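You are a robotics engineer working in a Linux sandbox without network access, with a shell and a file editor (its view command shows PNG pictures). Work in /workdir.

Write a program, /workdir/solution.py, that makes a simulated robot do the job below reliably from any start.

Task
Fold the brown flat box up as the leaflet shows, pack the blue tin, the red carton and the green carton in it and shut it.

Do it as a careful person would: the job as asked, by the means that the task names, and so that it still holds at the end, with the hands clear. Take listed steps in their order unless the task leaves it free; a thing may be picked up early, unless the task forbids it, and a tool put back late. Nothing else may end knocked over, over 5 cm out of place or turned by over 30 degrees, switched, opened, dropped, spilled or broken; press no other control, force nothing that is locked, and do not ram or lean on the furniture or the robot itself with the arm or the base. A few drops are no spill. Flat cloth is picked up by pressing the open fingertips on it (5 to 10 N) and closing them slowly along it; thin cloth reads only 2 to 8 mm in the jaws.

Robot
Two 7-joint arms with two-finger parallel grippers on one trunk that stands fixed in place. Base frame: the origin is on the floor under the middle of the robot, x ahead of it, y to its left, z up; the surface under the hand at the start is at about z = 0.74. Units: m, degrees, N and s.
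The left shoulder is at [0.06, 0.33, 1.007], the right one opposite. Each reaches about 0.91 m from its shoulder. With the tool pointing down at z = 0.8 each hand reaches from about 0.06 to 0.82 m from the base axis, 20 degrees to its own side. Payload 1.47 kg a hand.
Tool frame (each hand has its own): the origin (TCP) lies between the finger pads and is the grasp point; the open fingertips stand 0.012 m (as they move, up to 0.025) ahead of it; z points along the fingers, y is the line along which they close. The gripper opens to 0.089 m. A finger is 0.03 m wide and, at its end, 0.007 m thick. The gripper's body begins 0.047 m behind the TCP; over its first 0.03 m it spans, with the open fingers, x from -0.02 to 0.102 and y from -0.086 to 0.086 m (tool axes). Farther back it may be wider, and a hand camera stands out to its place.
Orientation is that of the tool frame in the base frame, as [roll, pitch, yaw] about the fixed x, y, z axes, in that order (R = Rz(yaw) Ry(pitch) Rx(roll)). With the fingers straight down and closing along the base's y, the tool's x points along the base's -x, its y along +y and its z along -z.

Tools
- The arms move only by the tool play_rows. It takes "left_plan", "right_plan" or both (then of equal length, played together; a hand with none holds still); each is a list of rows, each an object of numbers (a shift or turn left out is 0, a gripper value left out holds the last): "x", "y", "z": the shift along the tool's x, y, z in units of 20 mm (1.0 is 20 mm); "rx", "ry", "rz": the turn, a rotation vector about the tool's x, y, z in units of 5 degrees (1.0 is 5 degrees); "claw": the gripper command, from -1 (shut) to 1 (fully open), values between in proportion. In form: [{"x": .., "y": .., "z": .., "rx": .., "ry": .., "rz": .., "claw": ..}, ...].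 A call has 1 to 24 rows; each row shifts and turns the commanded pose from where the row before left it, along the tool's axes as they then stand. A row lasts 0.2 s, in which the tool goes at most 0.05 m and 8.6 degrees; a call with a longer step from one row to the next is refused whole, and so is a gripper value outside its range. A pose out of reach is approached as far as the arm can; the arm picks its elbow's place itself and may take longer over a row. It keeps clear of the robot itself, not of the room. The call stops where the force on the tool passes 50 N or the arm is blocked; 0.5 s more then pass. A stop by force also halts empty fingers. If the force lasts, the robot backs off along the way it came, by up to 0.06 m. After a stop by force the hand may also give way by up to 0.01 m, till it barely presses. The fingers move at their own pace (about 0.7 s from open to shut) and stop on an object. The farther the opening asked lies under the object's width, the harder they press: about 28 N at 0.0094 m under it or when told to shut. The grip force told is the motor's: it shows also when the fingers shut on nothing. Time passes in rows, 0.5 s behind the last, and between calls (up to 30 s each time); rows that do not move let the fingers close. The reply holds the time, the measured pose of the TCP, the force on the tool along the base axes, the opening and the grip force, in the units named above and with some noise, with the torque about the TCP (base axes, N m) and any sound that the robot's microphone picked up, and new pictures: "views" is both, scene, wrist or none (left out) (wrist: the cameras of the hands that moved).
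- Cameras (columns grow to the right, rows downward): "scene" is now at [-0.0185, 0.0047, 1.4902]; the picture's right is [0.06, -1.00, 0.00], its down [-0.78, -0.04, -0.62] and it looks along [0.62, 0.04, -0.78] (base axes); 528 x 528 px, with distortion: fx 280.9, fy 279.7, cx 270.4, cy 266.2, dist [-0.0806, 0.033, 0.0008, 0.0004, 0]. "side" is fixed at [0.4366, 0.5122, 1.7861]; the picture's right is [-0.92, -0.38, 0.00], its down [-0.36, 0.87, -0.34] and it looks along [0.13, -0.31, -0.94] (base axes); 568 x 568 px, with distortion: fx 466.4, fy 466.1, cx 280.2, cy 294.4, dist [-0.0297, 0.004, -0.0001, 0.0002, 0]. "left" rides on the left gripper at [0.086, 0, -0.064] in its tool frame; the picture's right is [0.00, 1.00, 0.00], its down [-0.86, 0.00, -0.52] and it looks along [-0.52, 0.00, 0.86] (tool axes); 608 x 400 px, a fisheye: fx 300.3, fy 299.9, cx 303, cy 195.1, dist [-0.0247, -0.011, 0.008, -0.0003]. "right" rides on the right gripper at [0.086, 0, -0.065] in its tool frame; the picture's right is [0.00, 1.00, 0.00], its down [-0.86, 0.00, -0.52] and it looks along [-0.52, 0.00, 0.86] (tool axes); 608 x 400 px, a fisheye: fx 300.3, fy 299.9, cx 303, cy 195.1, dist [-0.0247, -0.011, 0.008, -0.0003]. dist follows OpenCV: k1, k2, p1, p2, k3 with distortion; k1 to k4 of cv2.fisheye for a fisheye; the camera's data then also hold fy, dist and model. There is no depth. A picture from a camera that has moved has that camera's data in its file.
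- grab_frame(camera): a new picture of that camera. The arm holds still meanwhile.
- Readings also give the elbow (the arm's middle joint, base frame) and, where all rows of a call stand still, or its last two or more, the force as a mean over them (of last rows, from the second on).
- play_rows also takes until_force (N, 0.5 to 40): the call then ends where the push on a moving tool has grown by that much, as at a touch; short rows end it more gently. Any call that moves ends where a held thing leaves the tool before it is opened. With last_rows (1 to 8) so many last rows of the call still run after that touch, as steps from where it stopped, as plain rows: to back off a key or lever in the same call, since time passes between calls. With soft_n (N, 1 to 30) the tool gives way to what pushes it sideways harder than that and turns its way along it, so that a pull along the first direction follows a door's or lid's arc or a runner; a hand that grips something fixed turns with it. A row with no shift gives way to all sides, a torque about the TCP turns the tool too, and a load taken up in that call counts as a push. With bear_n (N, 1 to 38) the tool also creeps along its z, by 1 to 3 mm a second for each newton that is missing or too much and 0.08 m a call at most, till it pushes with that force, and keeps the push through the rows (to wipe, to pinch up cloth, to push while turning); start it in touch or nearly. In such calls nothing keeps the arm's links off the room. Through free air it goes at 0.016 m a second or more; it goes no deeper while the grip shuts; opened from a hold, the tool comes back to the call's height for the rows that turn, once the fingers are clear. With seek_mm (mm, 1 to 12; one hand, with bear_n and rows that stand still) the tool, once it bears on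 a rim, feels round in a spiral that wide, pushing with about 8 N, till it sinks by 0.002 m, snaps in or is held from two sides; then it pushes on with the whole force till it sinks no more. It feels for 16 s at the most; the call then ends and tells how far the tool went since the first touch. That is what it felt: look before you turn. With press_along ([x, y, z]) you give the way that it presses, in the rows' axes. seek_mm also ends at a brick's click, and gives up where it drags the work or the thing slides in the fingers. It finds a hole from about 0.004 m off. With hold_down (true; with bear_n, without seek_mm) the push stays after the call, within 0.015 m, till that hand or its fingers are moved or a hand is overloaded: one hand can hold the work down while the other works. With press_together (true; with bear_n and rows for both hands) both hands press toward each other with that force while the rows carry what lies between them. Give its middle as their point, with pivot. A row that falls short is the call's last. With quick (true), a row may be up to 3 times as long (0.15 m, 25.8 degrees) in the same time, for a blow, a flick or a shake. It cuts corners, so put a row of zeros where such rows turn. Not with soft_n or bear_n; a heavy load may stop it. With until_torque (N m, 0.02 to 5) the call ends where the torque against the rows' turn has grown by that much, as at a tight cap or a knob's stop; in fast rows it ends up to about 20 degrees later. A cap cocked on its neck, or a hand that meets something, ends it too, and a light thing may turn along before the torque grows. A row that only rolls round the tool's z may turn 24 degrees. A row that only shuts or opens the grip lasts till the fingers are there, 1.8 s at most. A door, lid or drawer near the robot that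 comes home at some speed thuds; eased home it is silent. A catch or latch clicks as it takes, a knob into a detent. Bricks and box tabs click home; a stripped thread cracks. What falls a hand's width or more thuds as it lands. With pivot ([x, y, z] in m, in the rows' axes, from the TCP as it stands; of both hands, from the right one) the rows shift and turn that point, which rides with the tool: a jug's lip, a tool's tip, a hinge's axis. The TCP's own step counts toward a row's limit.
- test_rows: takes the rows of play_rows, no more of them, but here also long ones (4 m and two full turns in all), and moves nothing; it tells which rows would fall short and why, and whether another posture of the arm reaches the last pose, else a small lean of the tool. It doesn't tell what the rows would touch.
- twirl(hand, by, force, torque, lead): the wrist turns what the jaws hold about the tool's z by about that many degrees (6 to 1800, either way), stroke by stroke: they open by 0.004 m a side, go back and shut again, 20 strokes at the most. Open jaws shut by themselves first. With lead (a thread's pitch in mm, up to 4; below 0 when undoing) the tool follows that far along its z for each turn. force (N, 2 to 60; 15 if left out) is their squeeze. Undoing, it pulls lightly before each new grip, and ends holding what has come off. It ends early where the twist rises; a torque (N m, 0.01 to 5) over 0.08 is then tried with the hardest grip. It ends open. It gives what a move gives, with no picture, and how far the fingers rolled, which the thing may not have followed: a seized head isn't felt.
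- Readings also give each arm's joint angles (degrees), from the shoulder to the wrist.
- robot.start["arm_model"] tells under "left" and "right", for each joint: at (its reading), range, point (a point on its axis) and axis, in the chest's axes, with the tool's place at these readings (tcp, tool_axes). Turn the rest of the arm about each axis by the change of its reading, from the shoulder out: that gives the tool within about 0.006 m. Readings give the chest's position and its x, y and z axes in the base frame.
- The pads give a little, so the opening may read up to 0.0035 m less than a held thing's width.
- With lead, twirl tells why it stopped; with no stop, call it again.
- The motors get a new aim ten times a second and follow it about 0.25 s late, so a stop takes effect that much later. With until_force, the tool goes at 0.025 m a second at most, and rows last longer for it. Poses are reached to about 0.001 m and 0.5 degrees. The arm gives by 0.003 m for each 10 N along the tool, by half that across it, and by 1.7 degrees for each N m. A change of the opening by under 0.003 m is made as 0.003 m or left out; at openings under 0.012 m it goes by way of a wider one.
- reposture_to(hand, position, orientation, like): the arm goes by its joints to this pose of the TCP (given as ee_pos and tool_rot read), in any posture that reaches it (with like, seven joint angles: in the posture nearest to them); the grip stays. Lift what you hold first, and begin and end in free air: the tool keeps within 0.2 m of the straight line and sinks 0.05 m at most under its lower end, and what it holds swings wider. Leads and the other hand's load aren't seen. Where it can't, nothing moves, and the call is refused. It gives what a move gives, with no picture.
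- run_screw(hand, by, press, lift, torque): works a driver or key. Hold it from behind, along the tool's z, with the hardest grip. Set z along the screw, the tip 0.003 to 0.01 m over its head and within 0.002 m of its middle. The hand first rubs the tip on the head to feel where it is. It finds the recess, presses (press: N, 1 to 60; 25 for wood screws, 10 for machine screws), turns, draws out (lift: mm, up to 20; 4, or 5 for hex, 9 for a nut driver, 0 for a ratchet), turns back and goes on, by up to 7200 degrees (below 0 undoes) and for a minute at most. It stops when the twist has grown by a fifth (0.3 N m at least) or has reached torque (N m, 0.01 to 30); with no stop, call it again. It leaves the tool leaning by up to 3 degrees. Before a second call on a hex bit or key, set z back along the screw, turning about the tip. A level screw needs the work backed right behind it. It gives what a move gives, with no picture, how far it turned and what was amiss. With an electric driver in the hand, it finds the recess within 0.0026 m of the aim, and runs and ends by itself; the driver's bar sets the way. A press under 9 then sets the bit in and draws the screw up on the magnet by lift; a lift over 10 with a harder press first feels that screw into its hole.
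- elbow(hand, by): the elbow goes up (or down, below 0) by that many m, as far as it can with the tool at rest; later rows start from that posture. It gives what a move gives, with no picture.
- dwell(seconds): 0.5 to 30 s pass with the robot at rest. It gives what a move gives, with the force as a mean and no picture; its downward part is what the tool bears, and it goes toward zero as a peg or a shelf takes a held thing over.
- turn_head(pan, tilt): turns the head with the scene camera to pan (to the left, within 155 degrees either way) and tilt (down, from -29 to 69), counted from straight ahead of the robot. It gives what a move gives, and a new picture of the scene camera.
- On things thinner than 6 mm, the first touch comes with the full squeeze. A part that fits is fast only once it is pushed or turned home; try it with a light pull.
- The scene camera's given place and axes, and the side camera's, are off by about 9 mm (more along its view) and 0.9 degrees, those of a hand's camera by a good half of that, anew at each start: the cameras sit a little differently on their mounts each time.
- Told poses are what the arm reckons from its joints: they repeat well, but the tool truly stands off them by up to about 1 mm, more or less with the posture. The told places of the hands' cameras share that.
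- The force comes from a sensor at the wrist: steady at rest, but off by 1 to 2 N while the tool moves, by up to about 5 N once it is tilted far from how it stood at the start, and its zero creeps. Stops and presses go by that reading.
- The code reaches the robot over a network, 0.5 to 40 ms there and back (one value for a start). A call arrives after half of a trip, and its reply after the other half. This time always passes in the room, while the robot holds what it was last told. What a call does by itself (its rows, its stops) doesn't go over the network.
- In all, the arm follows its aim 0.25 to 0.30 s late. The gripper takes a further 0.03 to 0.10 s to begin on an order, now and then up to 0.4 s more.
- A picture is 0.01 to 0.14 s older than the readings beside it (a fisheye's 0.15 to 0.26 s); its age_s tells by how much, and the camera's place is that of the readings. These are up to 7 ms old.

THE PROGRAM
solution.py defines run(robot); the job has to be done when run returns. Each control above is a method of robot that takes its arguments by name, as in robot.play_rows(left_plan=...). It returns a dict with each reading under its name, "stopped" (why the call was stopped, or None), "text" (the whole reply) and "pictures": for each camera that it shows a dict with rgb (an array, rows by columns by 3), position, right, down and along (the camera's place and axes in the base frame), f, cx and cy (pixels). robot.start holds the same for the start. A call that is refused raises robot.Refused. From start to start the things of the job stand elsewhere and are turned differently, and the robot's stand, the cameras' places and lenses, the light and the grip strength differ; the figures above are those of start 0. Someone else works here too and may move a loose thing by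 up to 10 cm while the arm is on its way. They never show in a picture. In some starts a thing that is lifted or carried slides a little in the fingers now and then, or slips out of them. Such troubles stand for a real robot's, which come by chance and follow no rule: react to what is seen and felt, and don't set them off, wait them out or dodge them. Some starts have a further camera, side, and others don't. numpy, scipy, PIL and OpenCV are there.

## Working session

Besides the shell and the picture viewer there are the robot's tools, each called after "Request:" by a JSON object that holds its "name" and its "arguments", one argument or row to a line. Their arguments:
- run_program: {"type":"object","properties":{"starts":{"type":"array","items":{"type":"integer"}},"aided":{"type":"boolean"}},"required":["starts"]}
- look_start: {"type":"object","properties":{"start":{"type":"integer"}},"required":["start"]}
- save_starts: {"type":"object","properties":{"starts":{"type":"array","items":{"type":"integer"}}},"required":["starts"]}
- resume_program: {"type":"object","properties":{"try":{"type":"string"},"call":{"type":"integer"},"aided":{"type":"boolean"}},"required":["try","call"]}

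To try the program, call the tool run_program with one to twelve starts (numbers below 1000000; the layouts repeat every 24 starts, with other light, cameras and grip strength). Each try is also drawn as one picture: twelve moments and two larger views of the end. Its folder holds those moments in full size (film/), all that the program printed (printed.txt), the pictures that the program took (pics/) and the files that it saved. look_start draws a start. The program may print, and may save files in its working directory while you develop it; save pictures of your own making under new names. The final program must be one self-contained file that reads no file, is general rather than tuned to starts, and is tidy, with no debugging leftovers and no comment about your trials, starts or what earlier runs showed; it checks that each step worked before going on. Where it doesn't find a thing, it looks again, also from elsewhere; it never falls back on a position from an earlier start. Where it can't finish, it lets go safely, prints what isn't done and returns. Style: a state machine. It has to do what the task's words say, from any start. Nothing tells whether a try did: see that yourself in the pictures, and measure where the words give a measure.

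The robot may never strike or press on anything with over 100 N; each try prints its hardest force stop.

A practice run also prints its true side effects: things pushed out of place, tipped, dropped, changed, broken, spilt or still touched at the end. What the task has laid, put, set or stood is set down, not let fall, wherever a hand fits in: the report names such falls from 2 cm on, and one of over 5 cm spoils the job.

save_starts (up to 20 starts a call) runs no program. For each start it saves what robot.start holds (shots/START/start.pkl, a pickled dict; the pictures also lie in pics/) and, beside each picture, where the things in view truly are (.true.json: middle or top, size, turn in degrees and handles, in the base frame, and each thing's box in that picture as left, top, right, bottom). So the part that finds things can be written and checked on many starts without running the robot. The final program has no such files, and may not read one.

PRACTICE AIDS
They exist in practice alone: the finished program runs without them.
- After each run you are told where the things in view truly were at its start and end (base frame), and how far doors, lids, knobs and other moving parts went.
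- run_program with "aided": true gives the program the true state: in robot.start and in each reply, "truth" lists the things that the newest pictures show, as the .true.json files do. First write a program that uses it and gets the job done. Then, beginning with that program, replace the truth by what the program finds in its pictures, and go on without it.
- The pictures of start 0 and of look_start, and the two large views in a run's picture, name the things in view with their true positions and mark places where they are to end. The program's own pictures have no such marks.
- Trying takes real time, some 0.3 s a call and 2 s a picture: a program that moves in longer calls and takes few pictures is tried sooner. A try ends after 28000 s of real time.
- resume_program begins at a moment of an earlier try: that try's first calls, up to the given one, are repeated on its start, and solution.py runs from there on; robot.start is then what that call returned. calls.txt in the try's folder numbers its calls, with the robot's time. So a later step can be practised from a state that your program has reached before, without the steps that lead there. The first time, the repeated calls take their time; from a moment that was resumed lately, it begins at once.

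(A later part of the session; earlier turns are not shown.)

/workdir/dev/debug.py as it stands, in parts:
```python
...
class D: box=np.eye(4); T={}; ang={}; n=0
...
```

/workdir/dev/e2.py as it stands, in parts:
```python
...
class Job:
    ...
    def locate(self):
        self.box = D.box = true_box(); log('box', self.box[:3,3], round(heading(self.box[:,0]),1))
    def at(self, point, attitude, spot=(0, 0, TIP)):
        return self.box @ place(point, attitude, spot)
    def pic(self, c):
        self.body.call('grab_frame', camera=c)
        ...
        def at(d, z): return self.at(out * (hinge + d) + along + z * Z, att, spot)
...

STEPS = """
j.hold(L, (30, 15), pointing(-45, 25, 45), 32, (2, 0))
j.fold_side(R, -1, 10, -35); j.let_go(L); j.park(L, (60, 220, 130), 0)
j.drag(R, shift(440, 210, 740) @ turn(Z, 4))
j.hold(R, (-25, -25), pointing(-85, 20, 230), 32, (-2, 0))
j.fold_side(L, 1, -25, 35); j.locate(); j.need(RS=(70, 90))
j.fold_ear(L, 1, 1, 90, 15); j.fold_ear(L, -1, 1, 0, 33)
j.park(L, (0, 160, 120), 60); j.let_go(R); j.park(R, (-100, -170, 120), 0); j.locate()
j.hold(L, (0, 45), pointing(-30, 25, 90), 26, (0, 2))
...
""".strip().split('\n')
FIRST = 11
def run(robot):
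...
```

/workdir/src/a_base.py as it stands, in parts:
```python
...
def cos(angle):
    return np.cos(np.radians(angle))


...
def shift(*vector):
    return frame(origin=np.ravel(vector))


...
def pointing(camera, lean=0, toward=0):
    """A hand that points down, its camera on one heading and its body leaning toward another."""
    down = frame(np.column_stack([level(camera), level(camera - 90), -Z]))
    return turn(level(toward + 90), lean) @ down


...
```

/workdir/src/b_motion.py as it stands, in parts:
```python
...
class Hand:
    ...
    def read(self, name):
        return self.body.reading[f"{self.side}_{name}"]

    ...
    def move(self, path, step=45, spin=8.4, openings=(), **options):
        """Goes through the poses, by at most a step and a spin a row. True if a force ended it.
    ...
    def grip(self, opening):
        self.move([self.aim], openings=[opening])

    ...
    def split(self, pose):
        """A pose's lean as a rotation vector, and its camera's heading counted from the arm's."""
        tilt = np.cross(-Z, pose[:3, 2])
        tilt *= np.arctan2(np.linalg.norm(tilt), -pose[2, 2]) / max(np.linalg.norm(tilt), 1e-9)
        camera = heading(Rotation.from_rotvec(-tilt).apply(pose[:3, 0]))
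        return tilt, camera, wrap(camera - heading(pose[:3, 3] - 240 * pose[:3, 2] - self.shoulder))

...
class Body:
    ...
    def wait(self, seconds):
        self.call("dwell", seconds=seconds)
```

Request:
{"name": "resume_program", "arguments": {
  "try": "018_start16",
  "call": 78,
  "aided": true
}}

```text
start 16: the program ran to its end; ended at 233 s after 27 calls; force stops 0; side effects: parcel front is still touched; parcel inner is still touched; picture: runs/021_start16/film.png
truly, at the start (base frame, m): brown flat box middle [0.449, 0.211, 0.741], turned 0.0 degrees; blue tin middle [0.43, -0.228, 0.755], turned -11.0 degrees; brown flat box inside top [0.449, 0.213, 0.743], turned 0.0 degrees; red carton middle [0.449, -0.146, 0.756], turned -16.0 degrees; green carton middle [0.467, -0.07, 0.755], turned -16.0 degrees; goods board middle [0.448, -0.152, 0.743], turned -13.0 degrees; brown flat box left side middle [0.323, 0.211, 0.741], turned to 0.0 degrees (shut 90.0, open 0.0); brown flat box front wall middle [0.449, 0.105, 0.741], turned to -0.0 degrees (shut 90.0, open 0.0); brown flat box back wall middle [0.449, 0.317, 0.741], turned to -0.0 degrees (shut 90.0, open 0.0); brown flat box wall top middle [0.449, 0.078, 0.741], turned to -0.0 degrees (shut 90.0, open 0.0); brown flat box left front ear middle [0.323, 0.104, 0.741], turned to -0.0 degrees (shut 90.0, open 0.0); brown flat box left back ear middle [0.324, 0.316, 0.741], turned to 0.0 degrees (shut 90.0, open 0.0); brown flat box inner wall middle [0.449, 0.051, 0.741], turned to 0.0 degrees (shut 90.0, open 0.0); brown flat box right side middle [0.575, 0.211, 0.741], turned to 0.0 degrees (shut 90.0, open 0.0); brown flat box right front ear middle [0.574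, 0.103, 0.741], turned to -0.0 degrees (shut 90.0, open 0.0); brown flat box right back ear middle [0.574, 0.316, 0.741], turned to 0.0 degrees (shut 90.0, open 0.0)
truly, at the end (base frame, m): brown flat box middle [0.441, 0.206, 0.741], turned 4.0 degrees; blue tin middle [0.43, -0.228, 0.755], turned -11.0 degrees; brown flat box inside top [0.44, 0.208, 0.743], turned 4.0 degrees; red carton middle [0.449, -0.146, 0.756], turned -16.0 degrees; green carton middle [0.467, -0.07, 0.755], turned -16.0 degrees; brown flat box inner wall middle [0.445, 0.135, 0.771], turned to 117.2 degrees (shut 90.0, open 0.0); brown flat box front wall middle [0.446, 0.125, 0.766], turned to 89.8 degrees (shut 90.0, open 0.0); brown flat box wall top middle [0.446, 0.127, 0.792], turned to 49.3 degrees (shut 90.0, open 0.0); brown flat box back wall middle [0.433, 0.312, 0.741], turned to -0.0 degrees (shut 90.0, open 0.0); brown flat box right front ear middle [0.519, 0.133, 0.767], turned to 89.6 degrees (shut 90.0, open 0.0); brown flat box left back ear middle [0.359, 0.283, 0.767], turned to 81.7 degrees (shut 90.0, open 0.0); brown flat box right back ear middle [0.511, 0.294, 0.767], turned to 80.6 degrees (shut 90.0, open 0.0); brown flat box left side middle [0.338, 0.199, 0.766], turned to 87.6 degrees (shut 90.0, open 0.0); brown flat box right side middle [0.543, 0.213, 0.766], turned to 87.6 degrees (shut 90.0, open 0.0); brown flat box lid middle [0.426, 0.412, 0.741], turned to 0.0 degrees (shut 90.0, open 0.0); brown flat box left lid wing middle [0.311, 0.407, 0.742], turned to 0.0 degrees (shut 90.0, open 0.0)
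truly, parts that move: brown flat box left side turns from 90 (shut) to 0 (open) degrees: 0 at the start, 0 to 87.7 on the way, 87.6 at the end; brown flat box front wall turns from 90 (shut) to 0 (open) degrees: -0 at the start, -0 to 90.7 on the way, 89.8 at the end; brown flat box back wall turns from 90 (shut) to 0 (open) degrees: -0 at the start, -0.8 to 0.2 on the way, -0 at the end; brown flat box wall top turns from 90 (shut) to 0 (open) degrees: -0 at the start, -0 to 58.2 on the way, 49.3 at the end; brown flat box left front ear turns from 90 (shut) to 0 (open) degrees: -0 at the start, -0 to 99.3 on the way, 89.6 at the end; brown flat box left back ear turns from 90 (shut) to 0 (open) degrees: 0 at the start, 0 to 82 on the way, 81.7 at the end; brown flat box inner wall turns from 90 (shut) to 0 (open) degrees: 0 at the start, 0 to 124.9 on the way, 117.2 at the end; brown flat box right side turns from 90 (shut) to 0 (open) degrees: 0 at the start, 0 to 87.7 on the way, 87.6 at the end
```

```bash
cd /workdir && ./L | sed 's/l\[[^]]*\] F\[[^]]*\]//; s/stopped in row.*measured one/LEFT/' | tail -n +7
```

```text
4 roll_f/<module> t206  R[1.2 -64.1 65.8] F[-1.2 -6.3 1.2] w88.9   | LFE=86 RFE=86 FW=79 box[-0.  0.] 0.0
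5 roll_f/<module> t209  R[1.1 -67.2 52.8] F[0.8 -4.9 0.2] w58.8   | LFE=88 RFE=88 FW=86 box[-0.  0.] 0.0
6 go/roll_fro t210  R[0.1 -65.4 42.7] F[0.2 0.2 5.1] w59.8   | FW=83 WT=4 IW=81 box[-0.  0.] 0.0
7 go/roll_fro t211  R[0.4 -66.8 42.3] F[-2.5 -4.2 9. ] w53.2   | WT=2 IW=86 box[ 0.2 -0. ] 0.0
   goal [ -0. -66.  40.] 48
8 go/roll_fro t213  R[0.9 -63.4 38.7] F[0.7 -1.6 1.5] w48.6 LEFT  | LS=80 RS=80 LFE=96 RFE=96 FW=88 WT=5 IW=92 box[ 0.
again
9 go/roll_fro t214  R[0.7 -62.  35.8] F[0.2 4.1 10.8] w50.0   | LS=81 RS=81 LFE=99 RFE=99 FW=91 IW=93 box[ 0.2 -0. ] 0.0
10 go/roll_fro t215  R[1. -67.8 30.3] F[-1.4 -3.4 8.7] w36.7   | LS=84 RS=84 LFE=89 RFE=89 FW=88 WT=8 IW=114 box[ 0.2 -0. ] 0.0
   goal [ -0. -68.  30.] 34
11 go/roll_fro t217  R[0.7 -66.8 27.2] F[1. 1.4 1.8] w34.7 LEFT  | FW=90 WT=9 IW=119 box[ 0.2 -0. ] 0.0
again
12 go/roll_fro t218  R[0.5 -69.  25.3] F[-0.3 2.2 8.4] w35.3   | WT=12 IW=122 box[ 0.2 -0.2] 0.0
13 go/roll_fro t219  R[0.5 -68.7 24.6] F[0.3 3.3 8.2] w29.7   | LS=85 RS=85 WT=16 IW=123 box[ 0.2 -0.2] 0.0
   goal [ -0.  -71.2  24. ] 24
14 go/roll_fro t220  R[0.9 -70.4 21.9] F[0.3 4.4 9.1] w24.8   | LS=86 RS=86 WT=26 box[ 0.2 -0.2] 0.0
15 go/roll_fro t221  R[0.8 -72.5 18.9] F[1.9 0.8 0. ] w20.6 LEFT  | WT=33 IW=125 box[ 0.2 -0.2] 0.0
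again
16 go/roll_fro t222  R[0.8 -72.9 18.9] F[0.8 1.6 3.7] w19.9   | WT=34 box[ 0.2 -0.2] 0.0
   goal [ -0.  -75.   19.5] 16
17 let_go/roll_fro t223 L[-6.7 45.3 27.9] F[-0.3 0. -0.2] r[0.9 -73.2 18.5] F[0.1 0.7 4. ] w19.6   | LS=87 RS=87 WT=36 box[-0.  -0.2] 0.0
18 go/roll_fro t224 R[0.1 -75.7 18.3] F[-1.1 0.5 2.4] w18.5   | WT=38 IW=124 box[-0.5 -2. ] 0.1
19 go/roll_fro t226 R[1.2 -77.2 18.4] F[-0.3 -1.4 2.7] w11.5   | FW=91 WT=51 box[ 0.6 -0.2] 0.1
20 go/roll_fro t227 R[1.9 -77.1 17.4] F[-1.4 -3.6 10.3] w9.1   | WT=57 IW=122 box[1.3 1.3] -0.2
21 roll_f/<module> t227 pic left   | box[1.3 1.3] -0.2
22 go/roll_fro t228 R[1.6 -77.  17.6] F[0. 0.7 1.2] w18.9   | WT=46 IW=117 box[ 1.  -3.3] 0.0
23 go/roll_fro t229 R[1.6 -77.7 10. ] F[1.2 -0.7 3.8] w19.2   | IW=120 box[ 1.3 -4.5] -0.0
24 go/roll_fro t230 R[-0.1 -77.9  8. ] F[-0.1 0. -0.1] w9.1   | WT=58 IW=122 box[-0.4  0.4] -0.0 tilt1
25 go/roll_fro t231 R[1.2 -76.9  8.2] F[-1.5 -1.5 6. ] w9.1   | box[0.7 1.4] -0.0 tilt1
26 go/roll_fro t233 R[1.4 -76.6  8.3] F[0.1 1. 1.5] w18.9   | WT=49 IW=117 box[ 0.8 -3.1] 0.0
27 go/roll_fro t233 R[-0. -78.2  8.5] F[0.4 0.1 0.6] w18.9   | box[-0.1 -4.6] -0.2
TROUBLE Trouble('WT is 49.4') [42.2, 5.4, -41.7, 146.9, 50.6, 38.6, -67.5] [82.7, 48.2, -41.2, 92.5, 37.5, 54.0, 24.1]
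{'LS': 86.9, 'RS': 86.9, 'LFE': 89.3, 'RFE': 89.3, 'LBE': 82.0, 'RBE': 80.8, 'FW': 90.6, 'WT': 49.4, 'IW': 117.0} 89
```

```bash
cd /workdir
cp dev/e2.py dev/e3.py; python3 - <<'E'
s=open('dev/e3.py').read()
a=s.index('STEPS = """'); b=s.index('FIRST =')
s=s[:a]+'''STEPS = """
R.move([shift(0, 0, 62) @ R.aim], step=15); j.body.wait(2); j.pic('left'); j.locate(); R.grip(0)
R.move([j.at((0, -78 - 48 * cos(D.ang.get('FW', 90)), 62), pointing(0))])
for z in (55, 50, 45, 41, 38): R.move([j.at((0, -78, z), pointing(0))], step=3)
j.pic('left'); R.move([j.at((0, -78, 70), pointing(0))], step=8); j.body.wait(2); j.pic('left')
""".strip().split('\\n')
'''+s[b:]
s=s.replace("FIRST = 11","FIRST = 0").replace("exec(s)","exec(s, globals(), locals())")
open('dev/e3.py','w').write(s)
E
./B e3; tail -2 runs/021_start16/calls.txt
```

```text
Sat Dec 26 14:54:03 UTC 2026
104 232.6 s play_rows
105 233.3 s play_rows
```

```bash
cd /workdir && ls && cat B L && cat src/a_base.py src/b_motion.py src/c_box.py
```

```text
B
L
dev
mont.py
pics
runs
shots
solution.py
src
start0
v
vis.py
#!/bin/bash
cd /workdir; cat src/a_base.py src/b_motion.py src/c_box.py dev/debug.py dev/$1.py > solution.py && python3 -c "import solution" && rm -f log.txt; date
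#!/bin/bash
# show the logs of the newest run (all its starts); args: run prefix (or -), grep pattern
N=$1; if [ -z "$N" ] || [ "$N" = - ]; then N=$(ls /workdir/runs | tail -1 | cut -d_ -f1); fi
for D in /workdir/runs/${N}*; do [ -d $D ] || continue; echo "## $D"; F=$(find $D -name log.txt); [ -n "$F" ] && grep -E "${2:-.}" $F | cut -c1-250; done
"""Folds a flat mailer box, packs three goods in it and shuts it.

Lengths are in mm, angles in degrees and forces in N. Poses are 4 x 4 matrices.
The box's own frame has its origin on the table under the middle of the floor
panel, y toward the lid and x toward the side that lies far from the robot.
"""
import cv2
import numpy as np
from scipy.spatial.transform import Rotation

X, Y, Z = np.eye(3)


# ---------------------------------------------------------------- geometry

def sin(angle):
    return np.sin(np.radians(angle))


def cos(angle):
    return np.cos(np.radians(angle))


def wrap(angle):
    return (angle + 180) % 360 - 180


def heading(vector):
    return np.degrees(np.arctan2(vector[1], vector[0]))


def level(angle):
    """The level unit vector with that heading."""
    return np.array([cos(angle), sin(angle), 0.0])


def frame(axes=np.eye(3), origin=(0, 0, 0)):
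    pose = np.eye(4)
    pose[:3, :3], pose[:3, 3] = axes, origin
    return pose


def shift(*vector):
    return frame(origin=np.ravel(vector))


def turn(axis, angle, about=(0, 0, 0)):
    axes = Rotation.from_rotvec(np.radians(angle) * np.asarray(axis, float)).as_matrix()
    return frame(axes, about - axes @ about)


def carry(pose, points):
    return np.asarray(points, float) @ pose[:3, :3].T + pose[:3, 3]


def difference(start, end):
    """The shift and the rotation vector from one pose to another, in the first one's axes."""
    step = np.linalg.inv(start) @ end
    return step[:3, 3], np.degrees(Rotation.from_matrix(step[:3, :3]).as_rotvec())


def pointing(camera, lean=0, toward=0):
    """A hand that points down, its camera on one heading and its body leaning toward another."""
    down = frame(np.column_stack([level(camera), level(camera - 90), -Z]))
    return turn(level(toward + 90), lean) @ down


def tip_ahead(opening):
    """How far the fingertips stand ahead of the TCP."""
    return np.sqrt(55 ** 2 - (opening / 2 - 9) ** 2) - 29.9


TIP = tip_ahead(0)
FINGER = 15           # half a finger's width
OPEN = 89


def place(point, attitude, spot=(0, 0, TIP)):
    """The pose with that attitude which brings a spot of the hand to a point."""
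    axes = attitude[:3, :3]
    return frame(axes, np.asarray(point, float) - axes @ spot)


# ------------------------------------------------------------------ motion

class Trouble(Exception):
    """A step did not go as it should."""


class Hand:
    """One arm: its readings, the pose that it was last sent to, and its moves."""

    def __init__(self, body, side):
        self.body, self.side = body, side
        chest = np.array(body.reading["chest position"])
        self.shoulder = 1000 * (chest + body.reading["arm_model"][side]["point"][0])
        self.aim = self.pose

    def read(self, name):
        return self.body.reading[f"{self.side}_{name}"]

    @property
    def pose(self):
        axes = Rotation.from_euler("xyz", self.read("tool_rot"), degrees=True).as_matrix()
        return frame(axes, 1000 * np.array(self.read("ee_pos")))

    @property
    def force(self):
        return np.array(self.read("contact_force"))

    @property
    def opening(self):
        return 1000 * self.read("grip_width")

    def rows(self, path, step, spin):
        rows, last = [], self.aim
        for goal in path:
            move, twist = difference(last, goal)
            count = max(1, int(np.ceil(max(np.linalg.norm(move) / step,
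                                           np.linalg.norm(twist) / spin))))
            back = Rotation.from_rotvec(-np.radians(twist) / count).as_matrix()
            for _ in range(count):
                values = np.r_[move / count / 20, twist / count / 5]
                rows.append(dict(zip(("x", "y", "z", "rx", "ry", "rz"), values.tolist())))
                move = back @ move
            last = goal
        return rows

    def move(self, path, step=45, spin=8.4, openings=(), **options):
        """Goes through the poses, by at most a step and a spin a row. True if a force ended it.

        The jaws set out for each opening as the pose of the same number is reached.
        """
        rows = self.rows(path, step, spin)
        for count, opening in enumerate(openings, 1):
            if opening is not None:
                row = rows[len(self.rows(path[:count], step, spin)) - 1]
                row["claw"] = float(np.clip(2 * opening / OPEN - 1, -1, 1))
        for first in range(0, len(rows), 24):
            stopped = self.body.call("play_rows", **{f"{self.side}_plan": rows[first:first + 24]},
                                     **options)["stopped"]
            if stopped:
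                self.aim = self.pose
                if "until_force" in options:
                    return True
                raise Trouble(f"the {self.side} hand was stopped: {stopped}")
        self.aim = path[-1]
        move, twist = difference(self.pose, self.aim)
        slack = np.linalg.norm(self.force)
        if np.linalg.norm(move) > 8 + slack or np.linalg.norm(twist) > 3 + slack / 5:
            self.aim = self.pose
            raise Trouble(f"the {self.side} hand fell short of a pose")
        return False

    def grip(self, opening):
        self.move([self.aim], openings=[opening])

    def settle(self, goal):
        """Takes out what is left between the free hand and its goal."""
        self.aim = self.pose
        self.move([goal], step=10)

    def split(self, pose):
        """A pose's lean as a rotation vector, and its camera's heading counted from the arm's."""
        tilt = np.cross(-Z, pose[:3, 2])
        tilt *= np.arctan2(np.linalg.norm(tilt), -pose[2, 2]) / max(np.linalg.norm(tilt), 1e-9)
        camera = heading(Rotation.from_rotvec(-tilt).apply(pose[:3, 0]))
        return tilt, camera, wrap(camera - heading(pose[:3, 3] - 240 * pose[:3, 2] - self.shoulder))

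    def way(self, start, goal):
        """Poses from one to another that turn the wrist the way in which it doesn't wind up."""
        (tilt0, camera0, wrist0), (tilt1, camera1, wrist1) = self.split(start), self.split(goal)
        joint = self.read("joint angles")[6] * (1 if self.side == "left" else -1)
        if abs(joint) > 100:
            wrist0 = joint + wrap(wrist0 - joint)
        roll = wrist1 - wrist0 + wrap(camera1 - camera0 - wrist1 + wrist0)
        count = int(np.ceil(max(np.linalg.norm(goal[:3, 3] - start[:3, 3]) / 42, 1,
                                np.hypot(roll, np.degrees(np.linalg.norm(tilt1 - tilt0))) / 7.8)))
        path = []
        for part in np.arange(1, count + 1) / count:
            lean = Rotation.from_rotvec(tilt0 + part * (tilt1 - tilt0)).as_matrix()
            path.append(frame(lean @ pointing(camera0 + part * roll)[:3, :3],
                              start[:3, 3] + part * (goal[:3, 3] - start[:3, 3])))
        return path

    def travel(self, goal, height, via=(), opening=None):
        """Up to a height, across by way of some points, and down to the goal."""
        self.aim = self.pose
        start, over = (shift(0, 0, max(0, height - pose[2, 3])) @ pose for pose in (self.aim, goal))
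        path = self.way(start, over)
        if len(via):
            corners = np.array([start[:3, 3], *via, over[:3, 3]])
            run = np.r_[0, np.cumsum(np.linalg.norm(np.diff(corners, axis=0), axis=1))]
            for pose, along in zip(path, np.linspace(0, run[-1], len(path) + 1)[1:]):
                pose[:3, 3] = [np.interp(along, run, axis) for axis in corners.T]
        self.move([start, *path, goal], openings=[None, opening])


class Body:
    """The robot: its two hands and its latest readings."""

    def __init__(self, robot):
        self.robot = robot
        self.reading = dict(robot.start)
        self.left, self.right = Hand(self, "left"), Hand(self, "right")

    def call(self, name, **arguments):
        reply = getattr(self.robot, name)(**arguments)
        self.reading.update(reply)
        return reply

    def wait(self, seconds):
        self.call("dwell", seconds=seconds)



# ----------------------------------------------------------------- the box

CARD = 3.0            # thickness
WALL = 48.0           # a wall's height, from hinge to edge
HINGE_X, HINGE_Y = 101.5, 81.6
EAR_Y, WING_X = 78.2, 97.2
TOP_Y, INNER_Y, INNER_END = -129.5, -136.4, -183.5
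LID_Y, FLAP_Y, FLAP_END = 129.7, 282.7, 322.7
NEAR, FAR, FRONT, BACK = -1, 1, -1, 1
SIDE = {NEAR: "near", FAR: "far"}
END = {FRONT: "front", BACK: "back"}


def mirrored(half):
    return half + [(-x, y) for x, y in half[::-1]]


def list_panels():
    """Each panel's parent, a point on its hinge, the hinge's axis and its outline when flat."""
    panels = {
        "floor": (None, (0, 0), X, mirrored([(HINGE_X, -HINGE_Y), (HINGE_X, HINGE_Y)])),
        "front wall": ("floor", (0, -HINGE_Y), -X, mirrored([(102, TOP_Y), (102, -HINGE_Y)])),
        "wall top": ("front wall", (0, TOP_Y), -X, mirrored([(97.5, INNER_Y), (97.5, TOP_Y)])),
        "inner wall": ("wall top", (0, INNER_Y), -X, mirrored(
            [(41, INNER_END), (42, INNER_END - 3), (73, INNER_END - 3), (74, INNER_END),
             (97, INNER_END), (97, INNER_Y)])),
        "back wall": ("floor", (0, HINGE_Y), X, mirrored([(101.5, HINGE_Y), (101.5, LID_Y)])),
        "lid": ("back wall", (0, LID_Y), X, mirrored([(WING_X, LID_Y), (WING_X, FLAP_Y)])),
        "flap": ("lid", (0, FLAP_Y), X, mirrored([(92, FLAP_Y), (81, FLAP_END)])),
    }
    for s, side in SIDE.items():
        def sided(outline):
            return [(s * x, y) for x, y in outline][::s]
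        rim = HINGE_X + WALL
        panels[f"{side} side"] = ("floor", (s * HINGE_X, 0), -s * Y, sided(
            [(HINGE_X, -EAR_Y), (rim, -EAR_Y), (rim, EAR_Y), (HINGE_X, EAR_Y)]))
        for e, reach in ((FRONT, 137), (BACK, 132)):
            ear = [(103.5, EAR_Y), (148, EAR_Y), (148, reach - 19), (138, reach), (103.5, reach)]
            panels[f"{side} {END[e]} ear"] = (f"{side} side", (0, e * EAR_Y), e * X,
                                              sided([(x, e * y) for x, y in ear][::e]))
        panels[f"{side} wing"] = ("lid", (s * WING_X, 0), -s * Y, sided(
            [(WING_X, 135), (108, 139), (119, 148), (129, 162), (137.2, 179), (137.2, 261),
             (WING_X, 275)]))
    return panels


PANELS = list_panels()


def folding(name, angles):
    """The pose that takes a panel from the flat blank to where these folds put it."""
    parent, point, axis, _ = PANELS[name]
    if parent is None:
        return np.eye(4)
    return folding(parent, angles) @ turn(axis, angles.get(name, 0), (*point, CARD / 2))
```

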